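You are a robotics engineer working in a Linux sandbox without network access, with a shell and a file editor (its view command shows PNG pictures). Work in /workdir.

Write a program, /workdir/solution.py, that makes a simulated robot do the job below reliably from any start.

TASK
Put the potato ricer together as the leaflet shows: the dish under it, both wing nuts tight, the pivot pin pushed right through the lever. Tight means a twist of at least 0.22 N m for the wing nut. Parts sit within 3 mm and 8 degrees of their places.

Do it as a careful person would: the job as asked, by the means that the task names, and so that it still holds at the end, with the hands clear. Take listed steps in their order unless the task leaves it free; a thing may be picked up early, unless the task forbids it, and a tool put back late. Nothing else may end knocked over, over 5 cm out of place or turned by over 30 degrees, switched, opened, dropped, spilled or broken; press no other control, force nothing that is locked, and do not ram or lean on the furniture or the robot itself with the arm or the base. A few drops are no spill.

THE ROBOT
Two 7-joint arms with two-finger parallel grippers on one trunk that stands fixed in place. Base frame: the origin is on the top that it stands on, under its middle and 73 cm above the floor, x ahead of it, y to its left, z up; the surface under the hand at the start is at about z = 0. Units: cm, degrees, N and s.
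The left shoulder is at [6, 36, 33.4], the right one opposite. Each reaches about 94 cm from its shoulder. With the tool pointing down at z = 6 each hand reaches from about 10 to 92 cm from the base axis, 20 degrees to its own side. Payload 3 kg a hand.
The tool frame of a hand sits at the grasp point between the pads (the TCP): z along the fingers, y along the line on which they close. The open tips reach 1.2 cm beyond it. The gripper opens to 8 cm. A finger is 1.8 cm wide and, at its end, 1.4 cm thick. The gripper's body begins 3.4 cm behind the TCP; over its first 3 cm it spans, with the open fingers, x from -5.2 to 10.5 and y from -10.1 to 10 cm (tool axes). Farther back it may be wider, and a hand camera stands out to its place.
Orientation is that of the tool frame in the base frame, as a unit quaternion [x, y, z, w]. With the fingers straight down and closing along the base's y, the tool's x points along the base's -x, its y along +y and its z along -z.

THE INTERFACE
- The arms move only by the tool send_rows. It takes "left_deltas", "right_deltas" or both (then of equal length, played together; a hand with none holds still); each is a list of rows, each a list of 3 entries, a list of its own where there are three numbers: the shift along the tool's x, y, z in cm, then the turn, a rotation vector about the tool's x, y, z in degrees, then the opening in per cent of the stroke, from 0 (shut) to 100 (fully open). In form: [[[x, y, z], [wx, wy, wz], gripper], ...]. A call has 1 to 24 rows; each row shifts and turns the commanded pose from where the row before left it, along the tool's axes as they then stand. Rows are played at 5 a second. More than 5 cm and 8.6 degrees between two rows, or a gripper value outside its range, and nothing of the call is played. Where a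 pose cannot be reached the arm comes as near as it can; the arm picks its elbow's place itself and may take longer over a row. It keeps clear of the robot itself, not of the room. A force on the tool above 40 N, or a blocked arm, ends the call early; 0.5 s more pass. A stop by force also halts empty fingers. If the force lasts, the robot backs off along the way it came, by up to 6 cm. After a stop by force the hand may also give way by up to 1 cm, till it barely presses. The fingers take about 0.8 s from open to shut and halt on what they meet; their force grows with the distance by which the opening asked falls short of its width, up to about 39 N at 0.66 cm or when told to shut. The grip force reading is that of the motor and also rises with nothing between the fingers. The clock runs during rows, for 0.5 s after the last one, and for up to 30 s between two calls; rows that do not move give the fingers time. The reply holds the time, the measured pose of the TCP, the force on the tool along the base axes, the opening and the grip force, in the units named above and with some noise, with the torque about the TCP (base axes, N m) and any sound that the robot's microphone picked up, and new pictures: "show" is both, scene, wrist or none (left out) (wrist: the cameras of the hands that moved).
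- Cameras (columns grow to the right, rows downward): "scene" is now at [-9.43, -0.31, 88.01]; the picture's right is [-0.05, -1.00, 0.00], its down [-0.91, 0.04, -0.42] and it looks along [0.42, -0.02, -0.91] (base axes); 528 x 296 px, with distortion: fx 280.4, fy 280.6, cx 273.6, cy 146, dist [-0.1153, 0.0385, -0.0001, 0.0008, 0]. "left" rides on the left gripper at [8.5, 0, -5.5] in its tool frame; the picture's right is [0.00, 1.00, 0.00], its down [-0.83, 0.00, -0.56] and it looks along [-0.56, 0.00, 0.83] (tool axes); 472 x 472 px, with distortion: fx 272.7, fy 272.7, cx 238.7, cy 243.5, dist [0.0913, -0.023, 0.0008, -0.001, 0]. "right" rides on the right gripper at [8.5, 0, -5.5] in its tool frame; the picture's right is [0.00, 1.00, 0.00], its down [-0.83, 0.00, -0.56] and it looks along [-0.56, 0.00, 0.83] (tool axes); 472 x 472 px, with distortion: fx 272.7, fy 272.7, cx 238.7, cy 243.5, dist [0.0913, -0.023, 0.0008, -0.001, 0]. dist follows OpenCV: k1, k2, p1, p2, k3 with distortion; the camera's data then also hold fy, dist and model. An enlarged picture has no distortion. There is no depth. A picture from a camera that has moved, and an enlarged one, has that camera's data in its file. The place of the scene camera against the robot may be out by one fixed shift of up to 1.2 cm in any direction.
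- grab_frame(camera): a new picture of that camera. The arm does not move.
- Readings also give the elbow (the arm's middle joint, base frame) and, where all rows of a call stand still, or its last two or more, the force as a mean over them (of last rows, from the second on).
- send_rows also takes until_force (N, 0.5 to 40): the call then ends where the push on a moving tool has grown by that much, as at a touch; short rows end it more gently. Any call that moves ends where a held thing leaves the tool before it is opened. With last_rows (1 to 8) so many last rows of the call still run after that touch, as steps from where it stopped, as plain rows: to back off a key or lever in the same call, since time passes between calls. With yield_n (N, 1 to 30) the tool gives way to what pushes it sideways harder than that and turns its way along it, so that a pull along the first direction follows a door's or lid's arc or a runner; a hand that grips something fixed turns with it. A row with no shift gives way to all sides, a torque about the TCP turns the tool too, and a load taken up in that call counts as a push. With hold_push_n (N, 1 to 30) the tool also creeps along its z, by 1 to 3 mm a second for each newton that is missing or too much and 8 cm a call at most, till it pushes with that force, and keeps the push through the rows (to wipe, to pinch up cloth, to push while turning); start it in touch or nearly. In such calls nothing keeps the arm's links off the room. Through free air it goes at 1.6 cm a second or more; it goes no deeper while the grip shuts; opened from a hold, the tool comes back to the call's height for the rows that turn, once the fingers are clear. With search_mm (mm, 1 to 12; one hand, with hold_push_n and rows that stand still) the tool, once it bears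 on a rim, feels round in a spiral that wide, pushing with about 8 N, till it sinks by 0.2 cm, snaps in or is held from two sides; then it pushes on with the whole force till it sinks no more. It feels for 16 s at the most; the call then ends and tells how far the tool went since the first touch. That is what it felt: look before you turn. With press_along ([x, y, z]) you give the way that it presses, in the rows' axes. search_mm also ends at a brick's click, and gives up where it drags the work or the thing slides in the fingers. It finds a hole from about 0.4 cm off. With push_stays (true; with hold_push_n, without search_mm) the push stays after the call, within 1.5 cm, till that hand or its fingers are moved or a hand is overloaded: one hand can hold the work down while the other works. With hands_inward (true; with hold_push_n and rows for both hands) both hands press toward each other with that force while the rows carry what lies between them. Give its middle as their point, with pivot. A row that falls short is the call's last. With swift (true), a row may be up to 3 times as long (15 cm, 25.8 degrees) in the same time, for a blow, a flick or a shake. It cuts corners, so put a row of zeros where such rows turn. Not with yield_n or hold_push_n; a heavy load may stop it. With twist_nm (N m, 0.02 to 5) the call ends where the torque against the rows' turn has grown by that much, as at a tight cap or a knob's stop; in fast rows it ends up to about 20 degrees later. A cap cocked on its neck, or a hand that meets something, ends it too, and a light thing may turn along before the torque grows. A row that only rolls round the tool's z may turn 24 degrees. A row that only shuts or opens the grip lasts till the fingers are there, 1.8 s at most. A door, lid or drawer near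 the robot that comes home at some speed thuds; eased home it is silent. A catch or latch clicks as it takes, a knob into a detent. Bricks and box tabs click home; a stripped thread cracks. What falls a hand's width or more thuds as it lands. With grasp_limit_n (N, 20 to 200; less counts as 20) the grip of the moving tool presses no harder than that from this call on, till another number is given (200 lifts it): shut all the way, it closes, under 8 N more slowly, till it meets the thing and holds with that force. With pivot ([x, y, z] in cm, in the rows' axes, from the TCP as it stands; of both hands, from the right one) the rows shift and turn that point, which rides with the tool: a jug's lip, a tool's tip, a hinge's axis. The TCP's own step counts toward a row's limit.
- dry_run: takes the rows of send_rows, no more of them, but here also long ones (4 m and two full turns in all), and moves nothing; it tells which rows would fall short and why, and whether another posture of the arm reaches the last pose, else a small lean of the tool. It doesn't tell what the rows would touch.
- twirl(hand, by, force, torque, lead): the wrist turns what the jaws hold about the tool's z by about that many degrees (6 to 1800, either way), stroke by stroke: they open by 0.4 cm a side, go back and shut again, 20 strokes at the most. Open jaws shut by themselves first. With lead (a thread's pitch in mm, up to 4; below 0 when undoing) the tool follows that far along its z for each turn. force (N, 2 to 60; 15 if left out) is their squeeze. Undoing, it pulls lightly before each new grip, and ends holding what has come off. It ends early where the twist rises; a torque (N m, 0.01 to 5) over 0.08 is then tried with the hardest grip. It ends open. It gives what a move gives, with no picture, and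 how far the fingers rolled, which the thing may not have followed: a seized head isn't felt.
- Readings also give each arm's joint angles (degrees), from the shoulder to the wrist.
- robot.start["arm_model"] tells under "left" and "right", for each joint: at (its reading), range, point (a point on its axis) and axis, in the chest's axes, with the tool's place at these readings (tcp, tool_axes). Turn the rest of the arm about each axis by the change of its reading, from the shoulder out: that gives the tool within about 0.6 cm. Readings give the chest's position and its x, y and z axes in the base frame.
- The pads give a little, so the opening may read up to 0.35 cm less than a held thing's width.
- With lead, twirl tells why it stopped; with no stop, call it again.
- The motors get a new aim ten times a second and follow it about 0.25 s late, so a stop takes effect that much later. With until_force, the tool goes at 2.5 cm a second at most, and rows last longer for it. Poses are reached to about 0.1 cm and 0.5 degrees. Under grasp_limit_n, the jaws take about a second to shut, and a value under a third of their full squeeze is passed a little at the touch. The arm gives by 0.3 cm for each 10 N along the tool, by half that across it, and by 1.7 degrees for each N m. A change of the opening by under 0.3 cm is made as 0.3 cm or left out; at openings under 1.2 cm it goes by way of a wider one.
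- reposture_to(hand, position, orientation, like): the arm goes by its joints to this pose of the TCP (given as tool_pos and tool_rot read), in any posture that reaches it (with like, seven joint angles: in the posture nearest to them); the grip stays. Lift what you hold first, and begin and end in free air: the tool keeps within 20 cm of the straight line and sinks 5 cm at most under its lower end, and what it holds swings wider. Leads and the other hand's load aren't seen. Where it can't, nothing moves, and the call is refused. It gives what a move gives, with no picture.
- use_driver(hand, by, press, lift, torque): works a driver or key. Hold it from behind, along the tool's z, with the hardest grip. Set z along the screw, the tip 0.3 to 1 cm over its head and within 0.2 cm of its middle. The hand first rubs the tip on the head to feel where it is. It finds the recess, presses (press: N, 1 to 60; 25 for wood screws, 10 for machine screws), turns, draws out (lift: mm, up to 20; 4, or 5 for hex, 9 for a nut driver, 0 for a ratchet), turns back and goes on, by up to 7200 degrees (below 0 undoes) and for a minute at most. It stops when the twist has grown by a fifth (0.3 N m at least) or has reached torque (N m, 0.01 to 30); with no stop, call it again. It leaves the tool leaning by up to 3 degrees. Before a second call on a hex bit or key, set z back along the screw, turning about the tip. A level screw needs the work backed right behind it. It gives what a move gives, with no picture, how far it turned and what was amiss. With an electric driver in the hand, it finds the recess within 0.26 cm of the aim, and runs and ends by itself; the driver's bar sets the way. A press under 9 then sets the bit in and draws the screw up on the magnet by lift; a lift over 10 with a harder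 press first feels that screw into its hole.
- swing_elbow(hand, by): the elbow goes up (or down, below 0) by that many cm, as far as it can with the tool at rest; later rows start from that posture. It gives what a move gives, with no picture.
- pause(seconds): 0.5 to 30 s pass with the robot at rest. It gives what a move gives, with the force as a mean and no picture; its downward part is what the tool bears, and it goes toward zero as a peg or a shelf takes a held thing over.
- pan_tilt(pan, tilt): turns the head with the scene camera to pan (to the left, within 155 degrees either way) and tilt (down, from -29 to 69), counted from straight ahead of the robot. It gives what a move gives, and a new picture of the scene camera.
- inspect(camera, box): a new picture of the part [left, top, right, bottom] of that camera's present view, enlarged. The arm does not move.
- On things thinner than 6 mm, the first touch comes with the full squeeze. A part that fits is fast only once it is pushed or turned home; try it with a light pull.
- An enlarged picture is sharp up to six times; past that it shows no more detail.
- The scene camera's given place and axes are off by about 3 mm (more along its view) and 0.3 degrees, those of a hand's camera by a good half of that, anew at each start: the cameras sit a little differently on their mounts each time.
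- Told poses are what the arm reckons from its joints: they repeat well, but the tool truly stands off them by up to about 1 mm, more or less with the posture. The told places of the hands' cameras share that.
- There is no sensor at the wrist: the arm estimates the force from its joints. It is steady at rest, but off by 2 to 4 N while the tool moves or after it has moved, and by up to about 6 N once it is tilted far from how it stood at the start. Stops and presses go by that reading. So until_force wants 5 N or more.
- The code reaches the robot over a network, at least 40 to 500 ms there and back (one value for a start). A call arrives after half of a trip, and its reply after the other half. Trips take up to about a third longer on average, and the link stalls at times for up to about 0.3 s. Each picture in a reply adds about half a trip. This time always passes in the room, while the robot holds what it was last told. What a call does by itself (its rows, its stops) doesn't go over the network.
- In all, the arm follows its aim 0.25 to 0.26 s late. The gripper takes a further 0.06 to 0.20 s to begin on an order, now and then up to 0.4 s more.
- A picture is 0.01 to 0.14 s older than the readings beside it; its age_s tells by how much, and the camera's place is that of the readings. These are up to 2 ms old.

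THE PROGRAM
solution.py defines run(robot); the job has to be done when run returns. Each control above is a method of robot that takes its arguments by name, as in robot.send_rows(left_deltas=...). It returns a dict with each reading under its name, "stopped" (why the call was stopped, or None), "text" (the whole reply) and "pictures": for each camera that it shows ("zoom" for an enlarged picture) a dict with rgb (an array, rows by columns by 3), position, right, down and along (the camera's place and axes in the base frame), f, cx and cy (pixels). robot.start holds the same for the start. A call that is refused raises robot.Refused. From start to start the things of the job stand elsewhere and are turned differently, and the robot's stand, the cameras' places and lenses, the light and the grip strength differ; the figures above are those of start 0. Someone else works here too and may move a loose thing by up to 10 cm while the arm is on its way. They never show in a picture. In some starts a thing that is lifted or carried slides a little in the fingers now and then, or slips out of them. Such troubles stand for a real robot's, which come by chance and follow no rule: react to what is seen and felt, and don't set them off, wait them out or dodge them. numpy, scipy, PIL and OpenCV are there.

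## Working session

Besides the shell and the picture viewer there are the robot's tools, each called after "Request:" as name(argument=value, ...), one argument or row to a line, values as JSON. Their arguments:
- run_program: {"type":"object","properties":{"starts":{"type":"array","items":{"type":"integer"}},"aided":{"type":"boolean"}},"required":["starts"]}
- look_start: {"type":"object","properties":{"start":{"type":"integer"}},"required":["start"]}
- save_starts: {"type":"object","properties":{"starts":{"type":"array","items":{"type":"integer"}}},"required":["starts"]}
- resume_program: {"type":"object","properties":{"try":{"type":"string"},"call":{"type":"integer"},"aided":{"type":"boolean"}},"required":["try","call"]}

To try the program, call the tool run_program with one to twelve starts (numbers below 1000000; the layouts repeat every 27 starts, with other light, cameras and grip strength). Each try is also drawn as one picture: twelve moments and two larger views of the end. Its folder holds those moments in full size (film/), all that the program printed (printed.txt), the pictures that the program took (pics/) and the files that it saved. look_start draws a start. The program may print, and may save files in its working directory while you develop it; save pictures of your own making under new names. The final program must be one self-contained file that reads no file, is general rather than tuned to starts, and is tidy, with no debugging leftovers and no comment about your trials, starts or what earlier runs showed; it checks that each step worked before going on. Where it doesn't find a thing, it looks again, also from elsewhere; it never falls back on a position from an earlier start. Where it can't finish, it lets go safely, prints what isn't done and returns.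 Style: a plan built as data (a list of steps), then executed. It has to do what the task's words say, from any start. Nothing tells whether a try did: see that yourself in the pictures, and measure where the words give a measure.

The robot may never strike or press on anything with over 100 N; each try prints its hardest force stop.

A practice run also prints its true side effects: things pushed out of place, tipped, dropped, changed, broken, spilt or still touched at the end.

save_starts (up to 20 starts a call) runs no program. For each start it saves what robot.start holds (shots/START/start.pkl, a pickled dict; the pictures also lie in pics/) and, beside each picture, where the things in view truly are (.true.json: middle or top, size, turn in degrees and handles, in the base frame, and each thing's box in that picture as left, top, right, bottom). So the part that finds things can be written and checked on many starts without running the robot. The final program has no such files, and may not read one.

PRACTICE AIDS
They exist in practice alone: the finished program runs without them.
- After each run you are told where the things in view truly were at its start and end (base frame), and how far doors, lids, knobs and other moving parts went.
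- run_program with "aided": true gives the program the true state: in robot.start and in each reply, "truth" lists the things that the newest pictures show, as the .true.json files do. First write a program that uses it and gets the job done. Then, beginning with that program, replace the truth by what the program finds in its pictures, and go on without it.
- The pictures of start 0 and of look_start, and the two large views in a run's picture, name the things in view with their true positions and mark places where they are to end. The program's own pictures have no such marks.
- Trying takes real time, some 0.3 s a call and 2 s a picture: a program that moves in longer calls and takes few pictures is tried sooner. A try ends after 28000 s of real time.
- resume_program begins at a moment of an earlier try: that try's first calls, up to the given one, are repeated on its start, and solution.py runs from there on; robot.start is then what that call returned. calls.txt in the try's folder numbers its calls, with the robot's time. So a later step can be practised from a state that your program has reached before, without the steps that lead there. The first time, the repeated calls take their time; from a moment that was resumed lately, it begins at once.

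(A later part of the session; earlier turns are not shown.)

```bash
cd /workdir && cat dev/src/i_hands.py
```

```text
# ---------------------------------------------------------------- carrying

Grasp = namedtuple("Grasp", "cost pose width opening rough", defaults=[False])
Goal = namedtuple("Goal", "poses hover rough", defaults=[False])
Carry = namedtuple("Carry", "cost grasp way")
TOUCH = 7.0
TIP_GAP = 0.25
PITCHES = (0, -15, 15, -30, 30, -45, 45, -60, 60)
RIGHTING_PITCHES = [sign * pitch for pitch in range(45, 166, 15) for sign in (-1, 1)]
NOWHERE = np.zeros((0, 3))


def off_table(pose, opening, gap=TIP_GAP):
    """A tool pose, raised as far as the fingertips need."""
    return shift(z=max(0, gap - tip_height(pose, opening))) @ pose


@functools.lru_cache(None)
def grasps(name, rough=False):
    """The ways to hold a part, with or without the rough ones, the handiest first."""
    model, found = MODELS[name], []
    for grip in GRIPS[name] + ROUGH_GRIPS.get(name, []) * rough:
        cost, yaw, point, lean, width, opening = grip
        flips = (0,) if model.symmetry != 1 and not any(point[:2]) else (0, 180)
        swivels = grip not in GRIPS[name]
        righting = swivels and name in HALFWAY and not lean
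        for flip, pitch in itertools.product(flips, RIGHTING_PITCHES if righting else (0,) if name in LEDGES else PITCHES):
            pose = turn(Z, yaw) @ frame(point) @ turn(X, lean) @ DOWN @ turn(Z, flip) @ turn(Y, pitch)
            pose = pose if righting or abs(lean) > 45 else off_table(pose, opening, LEDGES.get(name, TIP_GAP))
            if box_gap(HAND_BOXES, carry(inverse(pose), model.cloud)).min() > 0.25:
                found.append(Grasp(cost + 2 * (pitch / 15) ** 2, pose, width, opening, swivels))
    return sorted(found, key=lambda grasp: grasp.cost)


def stances(thing, grasp):
    """The tool poses in which a part can be gripped from above as it lies, each with the part's pose in the hand."""
    found = []
    flips = [np.eye(4)] + [flip for name, flip in FLIPS.items() if name == thing.name]
    for pose in (each for flip in flips for each in thing.alike(thing.pose @ flip)):
        exact = pose @ grasp.pose
        if exact[2, 2] < -0.4 and abs(exact[2, 1]) < 0.42:
            if grasp.rough:
                levelling = rotation(unit(np.cross(Z, exact[:3, 1])), np.degrees(np.arcsin(exact[2, 1])))
                exact = frame(exact[:3, 3], levelling @ exact[:3, :3])
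            end = off_table(exact, grasp.opening)
            passing = (shift(z=rise) @ end for rise in (0, 1, 2, 3))
            if end[2, 3] < exact[2, 3] + 1.3 and (tilt_of(pose) < 20 or all(
                    box_gap(finger_boxes(grasp.opening), carry(inverse(each), thing.cloud())).min() > 0.1
                    for each in passing)):
                found.append((end, inverse(end) @ pose))
    return found


def delivery(arm, pose):
    """The tool pose that brings the held part to a pose; one that swivels is left to level itself on the table."""
    return off_table(pose @ (arm.grasp.pose if arm.grasp.rough else inverse(arm.hold)), arm.grasp.opening)


def reach_penalty(points, near=36.0, far=68.0):
    """By how much points on the table lie out of easy reach, for each arm."""
    radii = np.array([length((points - SHOULDER * MIRROR[side])[..., :2]) for side in SIDES])
    return np.clip(near - radii, 0, None) + np.clip(radii - far, 0, None)


class Hands:
    """Picks parts up and puts them down."""

    def __init__(self, room, arms, eyes):
        self.room, self.arms, self.eyes = room, arms, eyes

    def holder(self):
        return next((arm for arm in self.arms.values() if arm.held), None)

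    def plan(self, thing, goal, skip=()):
        """The arm, grasp and way down that serve best to take a part and bring it to its goal, if any; or None."""
        spaces = {side: Space(self.room, side, [thing, *skip]) for side in SIDES}
        plan = Carry(np.inf, None, None)
        for grasp, side in itertools.product(grasps(thing.name, goal is None or goal.rough), SIDES):
            if grasp.cost + 2 >= plan.cost:
                break
            ends = [end for end, _ in stances(thing, grasp)]
            hover = 5.5 + max([0] + [thing.cloud()[:, 2].max() - end[2, 3] for end in ends])
            there = spaces[side].from_above(ends, hover, grasp.opening)
            if there and grasp.cost + there.cost < plan.cost:
                back = there._replace(cost=0) if goal is None else spaces[side].from_above(
                    [off_table(pose @ grasp.pose, grasp.opening) for pose in goal.poses], goal.hover, grasp.opening)
                if back and grasp.cost + there.cost + back.cost < plan.cost:
                    plan = Carry(grasp.cost + there.cost + back.cost, grasp, there)
        print("plan", thing.name, plan.way and plan.way.side, round(plan.cost, 1), plan.grasp and plan.grasp.cost)  # DEBUG
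        return plan if plan.way else None

    def start_on(self, way, opening):
        """Bring a hand to hover over the end of a way, with the other one out of its way: the arm."""
        self.arms[other(way.side)].rest()
        self.arms[way.side].enter(way, opening)
        return self.arms[way.side]

    def reach(self, paths, opening, skip):
        """Bring a hand to the start of the best of some paths, each a cost and tool poses: the arm and those poses."""
        spaces = [Space(self.room, side, skip) for side in SIDES]
        ways = [(cost, space.follow(poses, opening)) for space in spaces for cost, poses in paths]
        way = cheapest(way._replace(cost=way.cost + cost) for cost, way in ways if way)
        if way is None:
            raise NoRoom(f"no hand reaches the {skip[0].name}")
        arm = self.start_on(way._replace(poses=way.poses[:2]), opening)
        arm.task = way.poses[-1]
        return arm, way.poses

    def aim(self, thing, goal):
        """Bring a hand right over a part: the arm, its grasp and its stance; None if there is no way."""
        for _ in range(6):
            if thing.lost:
                self.eyes.seek(thing)
            plan = self.plan(thing, goal)
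            if plan is None:
                return None
            grasp, (*_, above, planned) = plan.grasp, plan.way.poses
            arm = self.start_on(plan.way, grasp.opening)
            for end, hold in stances(thing, grasp) if self.eyes.locate(arm, thing) else []:
                poses = [shift(z=above[2, 3] - planned[2, 3]) @ end, end]
                if np.less(apart(planned, end), (2.5, 9)).all() and Space(self.room, arm.side, [thing]).follow(
                        poses, grasp.opening):
                    arm.move(poses[0])
                    return arm, grasp, (end, hold)
        raise Trouble(f"found no way to take the {thing.name}")

    def straddle(self, arm, thing, end):
        arm.task = end
        if not arm.attempt(end, stride=0.5, until_force=10) and arm.pose[2, 3] > end[2, 3] + 0.25:
            raise Trouble(f"the fingers met something on the way to the {thing.name}")

    def close_on(self, arm, thing, grasp):
        arm.grasp = grasp
        arm.grip(0)
        print("grip", thing.name, arm.width, arm.reading("finger_force"))  # DEBUG
        if abs(arm.width - grasp.width) > min(0.6, 0.6 * grasp.width):
            arm.grip(grasp.opening)
            raise Trouble(f"the fingers did not close properly on the {thing.name}")

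    def take(self, thing, goal):
        """Pick a part up so that it can be brought to its goal: the arm that holds it, or None if none can."""
        aimed = self.aim(thing, goal)
        if aimed is None:
            return None
        arm, grasp, (end, hold) = aimed
        self.straddle(arm, thing, end)
        if not self.eyes.still_there(arm, thing):
            raise Trouble(f"the {thing.name} was not seen between the fingers")
        self.close_on(arm, thing, grasp)
        arm.held, arm.hold, arm.regrip = thing, hold, False
        arm.withdraw()
        self.eyes.gauge_hold(arm)
        return arm

    def bring(self, arm, goal):
        """Bring the held part to hover over its goal; tells whether there is a way."""
        for _ in range(3):
            ends = [delivery(arm, pose) for pose in goal.poses]
            way = Space(self.room, arm.side, [arm.held]).from_above(ends, goal.hover, arm.grasp.opening)
            if way is None:
                return False
            self.start_on(way, 0)
            if arm.grasp.rough or self.eyes.gauge_hold(arm):
                break
        return True

    def insert(self, arm, end, way, feel):
        """Push the held part gently along a way till the tool is at its end, feeling round for the hole where it is
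        stopped, if asked to; tells how far it stayed short."""
        def short():
            return (end - arm.pose)[:3, 3] @ way

        for _ in range(8):
            before = short()
            arm.attempt(frame(-way * before) @ end, frame(way * 0.25) @ end, stride=0.3, until_force=TOUCH)
            print("lower", arm.held.name, round(short(), 2), (arm.pose - end)[:3, 3], arm.reading("wrist_force"), mark())  # DEBUG
            if short() > 0.3 and feel:
                arm.send([arm.row()] * 2, hold_push_n=TOUCH, search_mm=3, press_along=(way @ arm.pose[:3, :3]).tolist())
                print("felt", arm.held.name, round(short(), 2), (arm.pose - end)[:3, 3], arm.reading("wrist_force"), mark())  # DEBUG
                end = frame(way * short()) @ arm.pose
            if short() < 0.3 or short() > before - 0.3 or feel:
                break
        return short()

    def ease_over(self, arm, meeting):
        """Work the held part down over the shoulders of the posts, which it meets at a tool pose, in small circles.
        Tells whether it has passed both; left hanging on one, it tilts, and would jam further down."""
        circles = [frame(0.13 * rotation(Z, 45 * row) @ X + (0.35 - row / 22) * Z) @ meeting for row in range(24)]
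        passed = (arm.attempt(circles[0], stride=0.3, until_force=TOUCH)
                  and arm.attempt(*circles[1:], shift(z=-0.7) @ meeting, until_force=2 * TOUCH))
        print("eased", passed, arm.reading("wrist_force"), mark())  # DEBUG
        return passed and self.eyes.gauge_hold(arm) and tilt_of(arm.held.pose) < 4

    def lower(self, arm, seat, entry, feel=False, shoulder=0.0):
        """Lower the held part to its seat, gently from the height of entry over it on, and past a shoulder at some
        height over it, if any; tells how far it stayed short."""
        end = delivery(arm, arm.held.nearest(seat, arm.held.pose))
        arm.move(shift(z=entry + 0.5) @ end, stride=1)
        if shoulder and not self.ease_over(arm, shift(z=shoulder) @ end):
            return shoulder
        return self.insert(arm, end, -Z, feel)

    def let_go(self, arm, thing, pose):
        arm.held = None
        self.room.put(thing, thing.nearest(pose, thing.pose))
        arm.grip(arm.grasp.opening)
        arm.move(shift(z=4) @ arm.pose if abs(arm.pose[2, 1]) < 0.5 else arm.pose @ shift(z=-4), stride=1)

    def free_places(self, thing, keep_clear):
        """Upright poses on the table where a part is out of the way and in easy reach, the best first."""
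        taken = np.vstack([self.room.unusable, keep_clear, FIXTURES.cloud]
                          + [each.cloud() for each in self.room.present(thing)])
        tree = cKDTree(taken[:, :2])
        spots = grid(np.arange(8.0, 62, 2), np.arange(-70.0, 71, 2), [0])
        spots = spots[(self.room.wall_gap(spots) > 8 + thing.model.radius) & (tree.query(spots[:, :2])[0] > 3)]
        turns = range(0, 360 // thing.model.symmetry, 45) if thing.model.symmetry else [0]
        poses = [flat(x, y, yaw_of(thing.pose) + yaw) for x, y, _ in spots for yaw in turns]
        gaps = np.array([tree.query(carry(pose, thing.model.cloud[::5])[:, :2])[0].min() for pose in poses])
        places = np.array(poses)[:, :3, 3]
        reach = reach_penalty(places)
        costs = ((reach + reach_penalty(thing.pose[None, :3, 3]) / 2).min(0) + reach.max(0).clip(0, 20) / 4
                 + 2 * np.clip(6 - gaps, 0, None) + length(places - thing.pose[:3, 3]) / 30
                 + np.clip(22 - length(places - self.room.stand.pose[:3, 3]), 0, None) / 2
                 + np.clip(18 + thing.model.radius - places[:, 0], 0, None))
        chosen = []
        for index in np.argsort(costs):
            if gaps[index] > 2.5 and all(max(np.divide(apart(poses[index], each), (6, 60))) > 1 for each in chosen):
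                chosen.append(poses[index])
                if len(chosen) == 8:
                    break
        return chosen

    def uncover(self, thing, keep_clear):
        """Move the neighbours that keep the hands from a part."""
        if thing.lost:
            self.eyes.seek(thing)
        near = sorted((each for each in self.room.loose() if each is not thing and not each.lost),
                      key=lambda each: length(each.pose[:3, 3] - thing.pose[:3, 3]))[:4]
        sets = (group for count in range(3) for group in itertools.combinations(near, count))
        for group in sets:
            if self.plan(thing, None, group) and all(self.plan(each, None) for each in group):
                for each in group:
                    self.put_aside(each, np.vstack([keep_clear, carry(level(thing.pose), circle(10, 0, 2)[:, :3])]))
                return
        if self.room.caution < 1:
            self.eyes.verify(thing)
        raise NoRoom(f"no hand can get at the {thing.name}")

    def put_aside(self, thing, keep_clear=NOWHERE):
        """Stand a part on a free spot of the table, or lay it there as nearly upright as the hand can."""
        if not self.holder():
            self.uncover(thing, keep_clear)
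        tilts = [0] + [tilt for tilt in HALFWAY.get(thing.name, ()) if tilt < tilt_of(thing.pose) + 15]
        for tilt, place in itertools.product(tilts, self.free_places(thing, keep_clear)):
            leant = shift(z=-carry(turn(X, tilt), thing.model.cloud)[:, 2].min() * bool(tilt)) @ turn(X, tilt)
            poses = [pose for yaw in range(0, 360 if tilt else 1, 30) for pose in thing.alike(place @ turn(Z, yaw) @ leant)]
            goal = Goal(poses, 6.0, rough=True)
            arm = self.holder() or self.take(thing, goal)
            if arm and self.bring(arm, goal):
                place = min(poses, key=lambda pose: apart(pose, thing.pose)[1])
                if self.lower(arm, place, 1.5) < 1.5:
                    self.let_go(arm, thing, place)
                    thing.lost = bool(tilt)
                    print("aside", thing.name, place[:2, 3], tilt)  # DEBUG
                    return
                arm.withdraw()
        raise NoRoom(f"found no place to put the {thing.name} down")

    def set_down(self, thing):
        """Lower the held part straight down till it rests on something, and let it go."""
        arm = self.holder()
        arm.way_out = arm.pose[2, 3]
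        arm.attempt(shift(z=-thing.cloud()[:, 2].min()) @ arm.pose, stride=0.5, until_force=TOUCH)
        self.let_go(arm, thing, thing.pose)

    def fetch(self, thing, goal):
        """Bring a part to hover over its goal, by way of the table if it takes another grasp: the arm that holds it."""
        for _ in range(3):
            arm = self.holder() or self.take(thing, goal)
            if arm and not arm.grasp.rough and self.bring(arm, goal):
                return arm
            self.put_aside(thing)
        raise NoRoom(f"found no way to bring the {thing.name} to its place")
```

```bash
cd /workdir && cat dev/src/j_job.py
```

```text
# ---------------------------------------------------------------- the steps

Site = namedtuple("Site", "cost post path in_way")
HOVER = 3.5
THREAD_PITCH = 0.125
NUT_SEAT = SHOULDER_HEIGHT + 1
TURNING_HEIGHT = NUT_SEAT + 1.7
TIGHT = 0.75
PIN_SEAT = PIVOT @ shift(1.17, 0, -1)
PINNED_WIDTH = 4.82
TRIES = 8


def trail(pose, post, goal):
    """The poses that the stand goes through when it is drawn by one post, trailing on its far edge."""
    lead, tail, poses = carry(pose, post * X), carry(pose, -np.sign(post) * 9.5 * X), [pose]
    for point in np.linspace(lead, goal, 2 + int(length(goal - lead) / 2))[1:]:
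        heading = unit(point - tail)
        tail = point - heading * (POST + 9.5)
        along = heading * np.sign(post)
        poses.append(flat(*(point - heading * POST)[:2], np.degrees(np.arctan2(along[1], along[0]))))
    return poses


def footprint(path, border=0.0):
    plate = grid(np.linspace(-1, 1, 16) * (9.5 + border), np.linspace(-1, 1, 10) * (5.75 + border), [0])
    return np.vstack([carry(pose, plate) for pose in path])


class Job:
    """The steps of the assembly."""

    def __init__(self, robot):
        self.room = Room()
        self.body = Body(robot, self.room)
        self.arms = {side: Arm(self.body, side) for side in SIDES}
        self.eyes = Eyes(self.body, self.arms)
        self.hands = Hands(self.room, self.arms, self.eyes)

    def get_ready(self):
        """Take the hands up and out of the way, and check their cameras."""
        self.body.call("pan_tilt", pan=0, tilt=HEAD_TILT)
        for side, arm in self.arms.items():
            out = (arm.pose[:3, 3] - SHOULDER * MIRROR[side]) * (1, 1, 0)
            raised = shift(z=40 - arm.pose[2, 3]) @ arm.pose
            arm.attempt(raised, frame(unit(out) * min(0, 45 - length(out))) @ raised)
        for arm in sorted(self.arms.values(), key=lambda each: abs(each.pose[1, 3])):
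            arm.rest()
            arm.calibrate()

    def survey(self):
        self.eyes.survey()

    def sites(self):
        """The places to which the stand could be drawn, the best first."""
        stand, found = self.room.stand, []
        fixed = cKDTree(np.vstack([self.room.clutter, FIXTURES.cloud, self.room.leaflet.cloud()])[:, :2])
        margin = min(3, fixed.query(footprint([stand.pose])[:, :2])[0].min() - 0.3)
        for post, bend, distance in itertools.product((-POST, POST), range(-40, 41, 10), range(0, 40, 2)):
            goal = carry(stand.pose, post * X + np.sign(post) * distance * rotation(Z, bend) @ X)
            path = trail(stand.pose, post, goal) if distance else [stand.pose]
            swept = cKDTree(footprint(path)[:, :2])
            if fixed.query(swept.data)[0].min() > margin:
                in_way = [each for each in self.room.loose()
                          if distance and swept.query(each.cloud()[:, :2])[0].min() < 1.6]
                x = path[-1][0, 3]
                cost = (reach_penalty(carry(path[-1], np.outer((-POST, POST), X))).sum() + 4 * len(in_way)
                        + 1.5 * max(0, 25 - x, x - 31) + abs(bend) / 20 + distance / 20)
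                found.append(Site(cost, post, path, in_way))
        return sorted(found, key=lambda site: site.cost)

    def place_stand(self):
        """Draw the stand to where both hands can work on it, clearing its way first."""
        stand = self.room.stand
        for _ in range(12):
            site, holder = self.sites()[0], self.hands.holder()
            print("site", round(site.cost, 1), site.path[-1][:2, 3], round(yaw_of(site.path[-1])), [each.name for each in site.in_way])  # DEBUG
            in_way = [holder.held] if holder else site.in_way
            if in_way:
                first = min(in_way, key=lambda each: length(each.pose[:2, 3] - site.path[-1][:2, 3]))
                self.hands.put_aside(first, footprint(site.path, 2))
            elif self.draw_stand(site):
                stand.pose = stand.nearest(stand.pose, self.room.leaflet.pose)
                return
        raise Trouble("the stand could not be brought within reach")

    def draw_stand(self, site):
        """Take the stand by a stud and draw it along; tells whether it has come to its site."""
        stand, expected, paths = self.room.stand, self.room.stand.pose, []
        for flip, pitch in itertools.product((90, 270), PITCHES[:5]):
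            grip = shift(site.post, 0, STUD_HEIGHT - 0.8) @ turn(Z, flip) @ DOWN @ turn(Y, pitch)
            poses = [shift(z=7) @ stand.pose] + site.path[::3] + site.path[-1:]
            paths.append(((pitch / 10) ** 2, [pose @ grip for pose in poses]))
        arm, (_, first, *_) = self.hands.reach(paths, 3.5, [stand])
        grasp = Grasp(0, inverse(stand.pose) @ first, 0.75, 3.5)
        if self.eyes.locate(arm, stand) and apart(expected, stand.pose)[0] < 2:
            if len(site.path) == 1:
                return True
            path = [stand.pose @ inverse(expected) @ pose @ grasp.pose for pose in site.path]
            arm.move(shift(z=7) @ path[0])
            self.hands.straddle(arm, stand, path[0])
            self.hands.close_on(arm, stand, grasp)
            arm.attempt(*[shift(z=0.8) @ pose for pose in path], path[-1], stride=1)
            stand.pose = level(arm.pose @ inverse(grasp.pose))
            arm.grip(grasp.opening)
            arm.withdraw()
            if self.eyes.locate(arm, stand):
                return apart(site.path[-1], stand.pose)[0] < 4
        self.eyes.seek(stand)
        return False

    def next_part(self, name, seat):
        holder, place = self.hands.holder(), carry(self.room.stand.pose, seat[:3, 3])
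        if holder and (holder.held.name != name or holder.regrip):
            self.hands.put_aside(holder.held)
        elif holder:
            return holder.held
        return min((each for each in self.room.loose() if each.name == name),
                   key=lambda each: length(each.pose[:3, 3] - place))

    def fit_part(self, name, seat, entry, guide, fall=0.0, slack=0.3, shoulder=0.0):
        """Lower a part on to its seat, aiming by a guide. It first meets the others at the height of entry. It may have
        to pass a shoulder, or be let go for a fall, so far over its seat; stopped within slack, it slides on by itself."""
        stand, thing = self.room.stand, self.next_part(name, seat)
        release = shift(z=fall) @ seat
        depth, least = entry - release[2, 3], POOR_MATCH
        arm = self.hands.fetch(thing, Goal(thing.alike(stand.pose @ release), depth + HOVER))
        try:
            for attempt in itertools.count():
                hover = arm.pose
                self.eyes.gauge_stand(arm, *guide)
                short = self.hands.lower(arm, stand.pose @ release, depth, not fall and slack < 1, shoulder)
                if self.eyes.gauge_hold(arm) and short < (slack if attempt else 0.3):
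                    break
                arm.move(shift(z=hover[2, 3] - arm.pose[2, 3]) @ arm.pose, stride=1)
                if attempt == 2 or not self.eyes.gauge_hold(arm):
                    arm.regrip = attempt == 2
                    raise Trouble(f"the {name} does not go down to its seat")
        except Slip:
            least = CLEAR_MATCH * 0.8
        self.hands.let_go(arm, thing, stand.pose @ seat)
        self.eyes.check_seat(arm, thing, min(slack + fall, depth), least)
        thing.fitted = True

    def tighten(self, post):
        """Turn the wing nut on a post down until it is tight."""
        nut = min(self.room.named("nut"), key=lambda each: length((each.pose - self.room.stand.pose @ post)[:2, 3]))
        grasp = grasps("nut")[0]._replace(opening=4.8)
        firsts = [flat(*nut.pose[:2, 3], yaw, TURNING_HEIGHT) @ DOWN for yaw in range(0, 360, 20)]
        paths = [(0, [shift(z=7) @ first] + [first @ turn(Z, roll) for roll in range(0, 211, 30)]) for first in firsts]
        arm, (_, first, *_) = self.hands.reach(paths, grasp.opening, [nut])
        arm.move(shift(z=4) @ first)
        self.eyes.gauge_nut(arm, nut)
        first = frame((*nut.pose[:2, 3], TURNING_HEIGHT), first[:3, :3])
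        roll = yaw_of(inverse(first) @ nut.pose @ grasp.pose) % 180
        arm.move(*[shift(z=4) @ first @ turn(Z, angle) for angle in (roll / 2, roll)])
        self.hands.straddle(arm, nut, first @ turn(Z, roll))
        self.hands.close_on(arm, nut, grasp)
        self.wind(arm, first, roll)
        arm.roll(-15, 5)
        arm.grip(grasp.opening)
        arm.move(shift(z=4) @ arm.pose, stride=1)
        self.eyes.gauge_nut(arm, nut)
        if nut.pose[2, 3] > NUT_SEAT + 0.35:
            raise Trouble("the wing nut is not down on the bridge")

    def wind(self, arm, first, roll):
        """Turn the gripped wing nut half a turn at a time, from a roll beyond the first tool pose, till it is tight.
        Each new grip is taken halfway toward where the nut has drawn the hand."""
        for _ in range(24):
            stopped = arm.roll(180 - roll, 15, THREAD_PITCH, twist_nm=0.3)
            print("stroke", _, stopped, arm.pose[:3, 3], arm.reading("moment"), arm.reading("wrist_force"), arm.width)  # DEBUG
            roll, drawn = 180, arm.pose
            if stopped:
                arm.roll(-15, 5)
                if arm.roll(45, 2.5, twist_nm=TIGHT):
                    print("top up", arm.reading("moment"), arm.width, mark())  # DEBUG
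                    return
                roll = (yaw_of(inverse(first) @ arm.pose) + 45) % 360 - 45
            arm.grip(arm.grasp.opening)
            if roll > 160:
                roll -= 180
                if arm.roll(-180, 22.5, twist_nm=0.6):
                    raise Trouble("the fingers caught on something beside the wing nut")
            centre = np.r_[(drawn + arm.pose)[:2, 3] / 2, TURNING_HEIGHT]
            arm.send([arm.row(np.r_[carry(inverse(arm.pose), centre), 0, 0, 0])])
            arm.grip(0)
            if not 0.4 < arm.width < 2.9:
                raise Trouble("the fingers lost the wing nut")
        raise Trouble("the wing nut does not get tight")

    def line_up_lever(self):
        """Slide the lever along its slots till its eye is in line with the holes in the bridge."""
        lever, grasp = self.room.named("lever")[0], grasps("lever")[0]
        seat = self.room.stand.pose @ SEATS["lever"]
        paths = [(each.cost, [seat @ shift(0, 1.5, rise) @ each.pose for rise in (5, 0)])
                 for each in grasps("lever") if each.width == grasp.width and each.cost < 10]
        arm, (_, end) = self.hands.reach(paths, grasp.opening, [lever])
        grip = inverse(seat) @ end
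        for _ in range(4):
            self.eyes.gauge_stand(arm, *BY_BRIDGE)
            self.eyes.gauge_lever(arm, lever)
            seat = self.room.stand.pose @ SEATS["lever"]
            error = (inverse(seat) @ lever.pose)[1, 3]
            if abs(error) < 0.15:
                return
            start, end = seat @ grip, seat @ shift(y=-error) @ grip
            arm.move(shift(z=4) @ start)
            self.hands.straddle(arm, lever, start)
            self.hands.close_on(arm, lever, grasp)
            arm.attempt(shift(z=0.3) @ start, shift(z=0.3) @ end, end, stride=0.3, until_force=TOUCH)
            self.hands.let_go(arm, lever, seat @ shift(y=(arm.pose - end)[:3, 3] @ seat[:3, 1]))
        raise Trouble("the eye of the lever does not line up")

    def start_pin(self):
        """Put the pivot pin through the near cheek of the bridge and on into the lever's eye."""
        bridge, pin = self.room.named("bridge")[0], self.next_part("pin", PIN_SEAT)
        arm = self.hands.fetch(pin, Goal([bridge.pose @ PIN_SEAT @ shift(3)], HOVER))
        for _ in range(3):
            hover = arm.pose
            self.eyes.gauge_stand(arm, *BY_BRIDGE)
            end, way = bridge.pose @ PIN_SEAT @ inverse(arm.hold), -bridge.pose[:3, 0]
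            start = frame(-2.9 * way) @ end
            arm.move(shift(z=2) @ start, start, stride=1)
            short = self.hands.insert(arm, end, way, True)
            if short < 1.1:
                self.hands.let_go(arm, pin, bridge.pose @ PIN_SEAT @ shift(max(0, short)))
                pin.fitted = True
                return
            arm.move(frame(way * (short - 2.9)) @ arm.pose, stride=0.5)
            arm.move(hover, stride=1)
            self.eyes.gauge_hold(arm)
        arm.regrip = True
        raise Trouble("the pin does not go into its hole")

    def press_pin(self):
        """Squeeze the pin home between the fingers, one on its head and one behind the far cheek."""
        bridge, pin = self.room.named("bridge")[0], self.room.named("pin")[0]
        if not pin.fitted:
            self.start_pin()
        middle = 0.96 + (inverse(bridge.pose @ PIN_SEAT) @ pin.pose)[0, 3] / 4
        grips = [(pitch, PIVOT @ shift(middle, 0, 0.2) @ turn(Z, flip) @ DOWN @ turn(Y, pitch))
                 for flip in (90, 270) for pitch in PITCHES[:5]]
        paths = [((pitch / 10) ** 2, [shift(z=rise) @ bridge.pose @ grip for rise in (6, 0)]) for pitch, grip in grips]
        arm, (_, end) = self.hands.reach(paths, FULL_OPENING, [pin])
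        grip = inverse(bridge.pose) @ end
        self.eyes.gauge_stand(arm, *BY_BRIDGE)
        arm.move(shift(z=6) @ bridge.pose @ grip)
        self.hands.straddle(arm, pin, bridge.pose @ grip)
        arm.grip(0)
        self.body.call("pause", seconds=1)
        short = arm.width - PINNED_WIDTH
        print("pressed", arm.width, arm.reading("wrist_force"), mark())  # DEBUG
        arm.grip(FULL_OPENING)
        if short < -0.6:
            pin.fitted, pin.lost = False, True
            raise Trouble("the pin has dropped out")
        pin.pose = bridge.pose @ PIN_SEAT @ shift(max(0, short))
        if short > 0.22:
            raise Trouble("the pin is not home")

    def clear_hands(self):
        for arm in self.arms.values():
            arm.rest()

    def back_off(self):
        """After trouble, take the hands up from the work, and remember where they failed."""
        for arm in self.arms.values():
            if arm.task is not None:
                self.room.mishaps.append((arm.side, arm.task))
            with contextlib.suppress(Trouble):
                if arm.way_out and not arm.held:
                    arm.grip(min(FULL_OPENING, max(arm.opening, arm.width + 2)))
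                arm.withdraw()

    def perform(self, step):
        """Do one step. After trouble, find what is lost and begin anew, with narrower margins if there was no room."""
        self.room.caution = 1.0
        for left in range(TRIES - 1, -1, -1):
            for arm in self.arms.values():
                arm.task = None
            try:
                for thing in self.room.loose():
                    if thing.lost:
                        self.eyes.seek(thing)
                return step.action(self, **step.arguments)
            except Trouble as trouble:
                print(f"While trying to {step.title}: {trouble}.")
                if isinstance(trouble, NoRoom):
                    self.room.caution = max(0.25, self.room.caution / 2)
                self.back_off()
                if not left:
                    raise

    def give_up(self):
        """Put down what is held, if need be on what lies right under it, and take the hands away."""
        for let_go in (self.hands.put_aside, self.hands.set_down):
            with contextlib.suppress(Trouble):
                if self.hands.holder():
                    let_go(self.hands.holder().held)
        with contextlib.suppress(Trouble):
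            self.clear_hands()


# ---------------------------------------------------------------- the plan

Step = namedtuple("Step", "title action arguments")
SEATS = {name: shift(z=height) for name, height in dict(
    stand=0, posts=0, dish=1.5, cradle=7.05, sieve=7.4, barrel=7.7, plunger=7.7, bridge=SHOULDER_HEIGHT).items()}
SEATS["lever"] = SEATS["bridge"] @ PIVOT @ inverse(LEVER_EYE)
BY_BRIDGE = ("bridge", SEATS["bridge"])


def fitting(title, name, entry, guide, **more):
    return Step(title, Job.fit_part, dict(name=name, seat=SEATS[name], entry=entry, guide=(guide, SEATS[guide]), **more))


def threading(title, name, post, height, **more):
    return Step(title, Job.fit_part,
                dict(name=name, seat=shift(z=height) @ post, entry=STUD_HEIGHT, guide=("post", post), **more))


PLAN = [
    Step("get ready", Job.get_ready, {}),
    Step("find the parts", Job.survey, {}),
    Step("set the stand within reach", Job.place_stand, {}),
    fitting("put the dish in its ring", "dish", 1.8, "stand"),
    threading("slip on the first spacer", "spacer", POSTS[0], 1.5, fall=9.3, slack=4.0),
    threading("slip on the second spacer", "spacer", POSTS[1], 1.5, fall=9.3, slack=4.0),
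    fitting("slide the cradle down the posts", "cradle", STUD_HEIGHT, "posts", slack=7.5, shoulder=8.75),
    fitting("put the sieve in the cradle", "sieve", 8.0, "cradle"),
    fitting("put the barrel in the sieve", "barrel", 9.3, "sieve"),
    fitting("put the plunger in the barrel", "plunger", 13.6, "barrel", slack=4.5),
    fitting("put the bridge on the posts", "bridge", 18.5, "posts"),
    threading("put on the first wing nut", "nut", POSTS[0], 17.55),
    Step("tighten the first wing nut", Job.tighten, dict(post=POSTS[0])),
    threading("put on the second wing nut", "nut", POSTS[1], 17.55),
    Step("tighten the second wing nut", Job.tighten, dict(post=POSTS[1])),
    fitting("lay the lever in the bridge", "lever", 20.6, "bridge", slack=0.9),
    Step("line up the eye of the lever", Job.line_up_lever, {}),
    Step("put the pivot pin in", Job.start_pin, {}),
    Step("press the pivot pin home", Job.press_pin, {}),
    Step("take the hands away", Job.clear_hands, {}),
]


def run(robot):
    job = Job(robot)
    for index, step in enumerate(PLAN):
        if checkpoint(job, index, step):  # DEBUG
            continue  # DEBUG
        try:
            job.perform(step)
        except Trouble:
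            job.give_up()
            print(f"Not done: {'; '.join(each.title for each in PLAN[index:])}.")
            return
    print("The potato ricer is put together.")
```

```bash
cd /workdir && cat dev/src/f_find.py dev/src/g_robot.py
```

```text
# ---------------------------------------------------------------- finding parts

Match = namedtuple("Match", "score pose")
NO_MATCH = Match(0.0, None)
ON_TABLE = np.array([1, 1, 0.15, 0.3, 0.3, 6])
CLUTTER_HEIGHT = 7.0


def best(matches):
    return max(matches, key=lambda match: match.score, default=NO_MATCH)


def fit(view, thing, others, reach, doubt, certain=False):
    """The thing's pose in a picture, and how well the picture bears it out, from 0 to 1. Unless it is certain to be
    there, its colours count too, and how much of it shows."""
    model, trial = thing.model, thing.at(thing.pose)
    others = [each for each in others if each is not thing]
    for settle in (lambda: outline.search(trial.pose, reach), lambda: outline.refine(trial.pose, thing.pose, doubt)):
        outline = Outline(view, trial, others)
        if len(outline.points) < 8:
            return Match(0.0, thing.pose)
        trial.pose = settle()
    agreement = outline.agreement(trial.pose, 0.8 + 0.03 * outline.scale)[0]
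    if certain:
        return Match(agreement * min(1, len(outline.points) / 40), trial.pose)
    points = trial.cloud()
    seen = view.shows(points, others + [trial])
    colours = [view.read(view.paint(paint), view.project(points[seen & (model.paints == paint)]))
               for paint in {shape.paint for shape in model.shapes[:2]}]
    colour = min([each.mean() for each in colours if len(each)], default=0.5)
    return Match(agreement * min(1, 0.2 + 1.5 * colour) * min(1, 0.3 + outline.share), trial.pose)


def fit_resting(view, thing, others, distance, angle):
    """The same for a part that rests on the table, within a distance and a turn of where it is thought to be."""
    rest, model = min(thing.attitudes(), key=lambda each: length(each[0][2, :3] - thing.pose[2, :3]))
    lying = Thing(thing.name, level(thing.pose @ inverse(rest)), model)
    score, pose = fit(view, lying, [each for each in others if each is not thing],
                      (distance, distance, 0, angle * bool(model.symmetry)), ON_TABLE)
    return Match(score, level(pose) @ rest)


def fit_held(view, thing, others, tool, slide, swivel=6, yaws=(0,), leans=(0,), rolls=(0,)):
    """The same for a part in the fingers, which may have slid on the pads by so much along and across the line of
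    sight. It may also have turned about its own axis, leant to one pad and rolled between them by some angles."""
    hold = inverse(tool) @ thing.pose
    sight = carry(inverse(tool), view.eye) - carry(hold, thing.model.middle)
    jaws, matches = turn(Y, np.degrees(np.arctan2(-sight[2], sight[0]))) @ turn(X, 90), []
    for yaw, lean, roll in itertools.product(yaws, leans, rolls):
        inside = inverse(jaws) @ turn(X, lean) @ hold @ turn(Z, yaw)
        start = Thing(thing.name, tool @ jaws @ turn(Z, roll), thing.model.moved(inside))
        doubt = np.r_[0.6 * np.array(slide), 0.12, 1.2, 2, swivel / 1.2]
        score, pose = fit(view, start, others, (*slide, 0.2, swivel), doubt, certain=True)
        matches.append(Match(score, pose @ inside))
    return best(matches)


def scan(view, model, known, count):
    """The poses on the table where a plan view looks most like the top of a part."""
    scale = view.scale(np.zeros(3))
    step = max(model.radius / 14, 2 / scale)
    points, directions = model.edges(1e3 * Z, 2.5 * step)
    top = ~touches(model.shapes, points + 0.1 * Z, 0 * points + 99 * Z, 0.02) & (np.abs(directions[:, 2]) < 0.9)
    points, directions = points[top], directions[top]
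    patch = model.cloud[model.paints == model.paints[0]]
    patch = patch[::1 + len(patch) // 16]
    bare = view.open() & ~view.covered(known, 0.2)
    grain, painted = view.grain(0.7 * step * scale) * bare, view.paint(model.paints[0]) & bare
    detail = np.abs(view.grain(1)) * bare
    spots = grid(*(np.arange(low, high, step) for low, high in view.extent), [0])
    pixels, size = view.project(spots + model.middle[2] * Z), (int(2 * model.radius * scale),) * 2
    busy, coloured = (view.read(cv2.boxFilter(np.float32(each), -1, size, normalize=False), pixels) / scale
                      for each in (detail, painted))
    sweep = 360 / model.symmetry if model.symmetry else 1
    yaws = spaced(0, sweep, np.degrees(1.7 * step / model.radius))
    spots = spots[(busy > 0.3 * len(points) * step) & (coloured > model.radius * scale / 2)]
    scores = np.zeros((len(spots), len(yaws)))
    batches = np.array_split(np.arange(len(spots)), 1 + len(spots) // 2000)
    for (index, yaw), batch in itertools.product(enumerate(yaws), batches):
        edge, ahead, inside, outside = (each @ rotation(Z, yaw).T for each in (
            points, points + 0.01 * directions, patch, model.surroundings[::2]))
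        likely = batch[view.read(painted, view.project(inside + spots[batch, None])).mean(1) > 0.25]
        here = spots[likely, None]
        pixels = view.project(edge + here)
        along = unit(view.project(ahead + here) - pixels)
        match = (view.read(grain, pixels) * (along[..., 1] + 1j * along[..., 0]) ** 2).real.mean(1)
        around = 1 - view.read(detail, view.project(outside + here)).mean(1)
        scores[likely, index] = match / (0.4 + 0.6 * view.read(bare, pixels).mean(1)) * around ** (6 / model.radius)
    poses = []
    while len(poses) < count and scores.size and scores.max() > 0:
        where, which = np.unravel_index(scores.argmax(), scores.shape)
        poses.append(flat(*spots[where, :2], yaws[which]))
        turned = np.abs((yaws - yaws[which] + sweep / 2) % sweep - sweep / 2)
        scores[np.ix_(length(spots - spots[where]) < model.radius, (turned < 60) | (model.symmetry != 1))] = 0
    return poses, step


def specks(view, known, count):
    """The spots where a plan view shows something small and grey by itself, with sharp edges in all directions."""
    def spread(image, size):
        return cv2.GaussianBlur(np.float32(image), (0, 0), size * scale)

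    scale = view.scale(np.zeros(3))
    grey = np.log(cv2.GaussianBlur(view.rgb, (0, 0), 0.8).sum(-1) + 30)
    slope = cv2.Sobel(grey, cv2.CV_32F, 1, 0) + 1j * cv2.Sobel(grey, cv2.CV_32F, 0, 1)
    slope *= view.open() & ~view.covered(known, 0.6)
    grain = slope ** 2 / (np.abs(slope) + 1e-6)
    near, wide = (spread(np.abs(slope), size) - np.hypot(spread(grain.real, size), spread(grain.imag, size))
                  for size in (0.7, 2.5))
    strength = near / (wide + 0.05) * np.minimum(1, 5 * spread(view.paint("grey"), 0.7))
    peaks = np.argwhere((strength == cv2.dilate(strength, np.ones((int(4 * scale),) * 2))) & (strength > 0.1))
    spots = view.on_table(peaks[np.argsort(-strength[tuple(peaks.T)])[:count], ::-1])
    return spots + (view.eye - spots) / view.eye[2]


def turned_starts(thing, spot, ways):
    """A part at a spot on the table in all the ways in which it can lie, roughly."""
    return [thing.at(flat(*spot[:2], yaw) @ rest) for rest, model in ways
            for yaw in range(0, 360 // (model.symmetry or 360), 36)]


def isolation(view, thing, known):
    """How bare the table is round a thing, from 0 to 1."""
    band = view.covered([thing], 2) & ~view.covered([thing, *known], 0.7) & view.open()
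    return 1 - np.abs(view.grain(1)[band]).sum() / (1 + band.sum())


def overlaps(thing, others):
    own = thing.cloud()[:, :2]
    taken = [FIXTURES.cloud[FIXTURES.cloud[:, 2] < 4, :2]] + [each.cloud()[:, :2] for each in others]
    return any((cKDTree(first).query(second, distance_upper_bound=0.5)[0] < 0.5).mean() > 0.3
               for points in taken for first, second in ((own, points), (points, own)))


def rate(view, starts, known, distance, angle):
    """How well a plan view bears out a part that lies by itself on the table, near one of some poses."""
    score, pose = best(fit_resting(view, thing, known, distance, angle) for thing in starts)
    found = starts[0].at(pose)
    return Match(score * isolation(view, found, known) ** min(3, 12 / found.model.radius), pose)


def candidates(view, thing, known, ways):
    """Where a plan view may show a part, resting in one of some ways, apart from the known things."""
    found = []
    if thing.name == "nut":
        found += [rate(view, turned_starts(thing, spot, ways), known, 1.4, 20) for spot in specks(view, known, 4)]
    else:
        for rest, model in ways:
            poses, step = scan(view, model, known, 4)
            found += [rate(view, [thing.at(pose @ rest)], known, 1.5 * step, np.degrees(2 * step / model.radius))
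                      for pose in poses]
    return [match for match in found if not overlaps(thing.at(match.pose), known)]


def confirm(views, thing, known):
    """How well all the views that show its place bear out a part; those from near by count most."""
    weights = [view.shows(thing.cloud(), known).mean() ** 2 * 40 / view.eye[2] for view in views]
    votes, pose = 0.0, None
    for index in np.argsort(weights)[::-1]:
        view, weight = views[index], weights[index]
        if weight > 0.05:
            distance = 1.5 if pose is None or view.eye[2] > 60 else 0.5
            start = thing if pose is None else thing.at(pose)
            match = rate(view, [start], known, distance, 30 / thing.model.radius)
            votes, pose = votes + weight * match.score, match.pose if pose is None else pose
    return Match(votes / (sum(weights) + 0.15), thing.pose if pose is None else pose)


def identify(views, thing, known, ways, likelihood):
    """The place that the views bear out best for a part, given how likely each place is beforehand."""
    def weighed(match):
        return Match(match.score * likelihood(match.pose), match.pose)

    found = sorted((weighed(match) for view in views for match in candidates(view, thing, known, ways)),
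                   key=lambda match: -match.score)
    chosen = []
    for match in found:
        gaps = [apart(match.pose, each.nearest(each.pose, match.pose)) for each in chosen]
        if match.score > 0.4 * found[0].score and not any(np.less(gap, (1.5, 15)).all() for gap in gaps):
            chosen.append(thing.at(match.pose))
    rated = [weighed(confirm(views, each, known)) for first in chosen[:6] for each in [first, *first.lookalikes()]]
    print("identify", thing.name, " ".join("%.2f@%.0f,%.0f/%.0f" % (m.score, *m.pose[:2, 3], tilt_of(m.pose)) for m in sorted(rated, key=lambda m: -m.score)[:3]))  # DEBUG
    return best(rated)


def chart(views, things):
    """Points that stand for whatever else is on the table, and the spots where nothing can be put down. A narrow mark
    by itself and without colour is taken for a shadow; what stands as far back as the leaflet is taken to be as tall."""
    xs, ys = np.arange(-10.0, 76), np.arange(-90.0, 91)
    cells = grid(xs, ys, [0])
    plain, busy, tinted, beside = np.zeros((4, len(cells)), bool)
    for view in views:
        seen, pixels, known = view.shows(cells), view.project(cells), view.covered(things, 1.8)
        marks = (np.abs(view.grain(1)) > 0.6) | ~view.paint("grey") | view.paint("black"), ~view.paint("grey")
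        marked, coloured = (view.read(cv2.blur(np.float32(each & ~known & view.open()), (19, 19)) > 0.12, pixels)
                            for each in marks)
        unknown = seen & ~view.read(known, pixels)
        plain |= unknown & ~marked
        busy |= unknown & marked
        tinted |= unknown & coloured
        beside |= seen & view.read(view.covered([each for each in things if each.name != "leaflet"], 1.8), pixels)
    tinted, broad, busy = (cv2.morphologyEx(np.uint8(each & ~plain).reshape(len(xs), -1), cv2.MORPH_OPEN,
                                            np.ones((size, size))) for each, size in ((tinted, 3), (busy, 5), (busy, 3)))
    busy = (busy & cv2.dilate(tinted | broad, np.ones((17, 17)))).ravel() > 0
    leaflet = next(each for each in things if each.name == "leaflet")
    tops = (1.75 * carry(inverse(leaflet.pose), cells)[:, 1]).clip(CLUTTER_HEIGHT, leaflet.model.high[2] + 1)
    clutter = [cells[busy] + share * np.outer(tops[busy], Z) for share in (1, 0.75, 0.5, 0.25)]
    return np.vstack(clutter), cells[busy | ~(plain | beside)]

# ---------------------------------------------------------------- the robot

class Body:
    """The link to the robot, with its latest readings."""

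    def __init__(self, robot, room):
        self.robot, self.room = robot, room
        self.readings = {}
        self.note(robot.start)
        self.lenses = dict(robot.start["pictures"])

    def note(self, reply):
        self.readings.update(reply)
        self.room.joints = {side: np.array(self.readings[side + "_joint angles"]) for side in SIDES}

    def call(self, control, **arguments):
        try:
            reply = getattr(self.robot, control)(**arguments)
        except self.robot.Refused as refusal:
            raise Refusal(f"{control} was refused: {refusal}") from refusal
        self.note(reply)
        return reply

    def zoom(self, camera, pixels):
        """An enlarged picture of the part of a camera's view that holds these pixels."""
        size = np.array(self.lenses[camera]["rgb"].shape[1::-1])
        low, high = pixels.min(0).clip(0, size), pixels.max(0).clip(0, size)
        span = size * np.clip(((high - low) / size).max(), 1 / 6, 1)
        corner = np.clip((low + high - span) / 2, 0, size - span)
        box = np.r_[corner, corner + span].round().astype(int).tolist()
        return self.call("inspect", camera=camera, box=box)["pictures"]["zoom"]


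class Arm:
    """One arm with its gripper and camera."""

    def __init__(self, body, side):
        self.body, self.room, self.side = body, body.room, side
        self.opening = FULL_OPENING
        self.mount = MOUNT
        self.held = self.hold = self.grasp = self.task = None
        self.way_out = 0.0
        self.regrip = False

    def reading(self, name):
        return self.body.readings[f"{self.side}_{name}"]

    @property
    def pose(self):
        return frame(self.reading("tool_pos"), Rotation.from_quat(self.reading("tool_rot")).as_matrix())

    @property
    def joints(self):
        return self.room.joints[self.side]

    @property
    def width(self):
        return self.reading("gripper_width")

    def row(self, step=np.zeros(6)):
        return [step[:3].tolist(), step[3:].tolist(), 100 * min(1.0, self.opening / FULL_OPENING)]

    def rows(self, start, end, stride):
        size, angle = apart(start, end)
        count = max(1, int(np.ceil(max(size / stride, angle / 8))))
        poses = [between(start, end, index / count) for index in range(count + 1)]
        return [self.row(untwist(inverse(first) @ second)) for first, second in zip(poses, poses[1:])]

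    def send(self, rows, **options):
        """Play rows; tells whether they were stopped."""
        for first in range(0, len(rows), 24):
            if self.call("send_rows", **{self.side + "_deltas": rows[first:first + 24]}, **options):
                return True
        return False

    def call(self, control, **arguments):
        """Use a control that moves the arm, minding what it holds; tells whether the move was stopped."""
        stopped, thing = self.body.call(control, **arguments)["stopped"], self.held
        if thing:
            thing.pose = self.pose @ self.hold
            if self.width < max(0.15, 0.3 * self.grasp.width) or "left the tool" in (stopped or ""):
                self.held, self.task, thing.lost = None, None, True
                raise Slip(f"the {thing.name} slipped out of the {self.side} hand")
        return bool(stopped)

    def attempt(self, *goals, stride=4.0, **options):
        """Go through goals in straight lines; tells whether the tool got there unhindered."""
        poses = [self.pose, *goals]
        stopped = self.send([row for leg in zip(poses, poses[1:]) for row in self.rows(*leg, stride)], **options)
        size, angle = apart(self.pose, goals[-1])
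        return not stopped and size < 0.8 and angle < 3

    def move(self, *goals, **options):
        if not self.attempt(*goals, **options):
            raise Trouble(f"the {self.side} hand was held up")

    def grip(self, opening, **options):
        self.opening = opening
        self.send([self.row()], **options)

    def roll(self, angle, stride, lead=0.0, **options):
        """Turn about the tool's z, advancing by lead for each full turn; tells whether that was stopped."""
        count = max(1, int(np.ceil(abs(angle) / stride)))
        return self.send([self.row(np.array([0, 0, lead / 360, 0, 0, 1]) * angle / count)] * count, **options)

    def swing(self, joints):
        """Go to a posture through free air."""
        self.withdraw()
        if np.abs(joints - self.joints).max() < 1:
            return
        load = carry(self.hold, self.held.model.cloud[::8]) if self.held else np.zeros((0, 3))
        space = Space(self.room, self.side, [self.held], other_rests=False)
        for posture in space.route(self.joints, joints, load):
            self.reposture(posture)

    def reposture(self, joints, halvings=3):
        """Go straight to a posture; in two halves if the robot refuses the whole."""
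        pose = tool_pose(self.side, joints)
        try:
            stopped = self.call("reposture_to", hand=self.side, position=pose[:3, 3].tolist(), like=joints.tolist(),
                                orientation=Rotation.from_matrix(pose[:3, :3]).as_quat().tolist())
        except Refusal:
            if not halvings:
                self.room.refused[self.side].append(joints)
                raise
            for posture in ((self.joints + joints) / 2, joints):
                self.reposture(posture, halvings - 1)
        else:
            if stopped or apart(self.pose, pose)[0] > 1.5:
                raise Trouble(f"the {self.side} arm was held up")

    def enter(self, way, opening):
        """Go along a way from above, all but its last pose."""
        self.task = way.poses[-1]
        self.swing(way.posture)
        self.way_out, self.opening = way.poses[0][2, 3], opening
        self.move(*way.poses[:-1])

    def withdraw(self):
        """Go straight up to where the hand came down from."""
        rise, self.way_out = self.way_out - self.pose[2, 3], 0.0
        if rise > 0.5:
            self.attempt(shift(z=min(rise, 1.5)) @ self.pose, shift(z=rise) @ self.pose, stride=3)

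    def rest(self):
        if np.abs(self.joints - REST).max() > 8:
            self.swing(REST)

    def view(self):
        """The whole view of the hand's camera, without a new picture."""
        pose = self.pose @ self.mount
        hand = [block(*box, pose=self.pose) for box in np.add(finger_boxes(self.width) + HAND_BOXES[:1], (-0.1, 0.1))]
        return View(self.body.lenses[self.side], pose, self.room.screens(pose[:3, 3]), hand + FIXTURES.shapes)

    def look(self, points, border=0.0):
        """A picture by the hand's camera, enlarged to these points and a border round them."""
        wide = self.view()
        around = np.vstack([points + border * way for way in (X, -X, Y, -Y)])
        return View(self.body.zoom(self.side, wide.project(around)), wide.pose, wide.balls, wide.hand)

    def calibrate(self):
        """Find how the camera sits on the hand, from where it shows the pads."""
        self.grip(3.0)
        pads = Model([block((-0.9, 0.9), sorted((side * (self.width / 2 + inner), side * (self.width / 2 + outer))),
                            (-0.6, 0.92), "black")
                      for side in (-1, 1) for inner, outer in ((0.02, 0.95), (0.95, 1.42))])
        thing = Thing("pads", self.pose, pads)
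        view = self.look(thing.cloud(), 0.7)
        view.hand = ()
        score, pose = fit(view, thing, [], (0.7, 0.7, 0.7, 0), np.array([1, 1, 1, 1e-3, 1e-3, 1e-3]))
        self.mount = inverse(pose) @ self.pose @ self.mount
        print("mount", self.side, (self.mount - MOUNT)[:3, 3], round(score, 2))  # DEBUG
```

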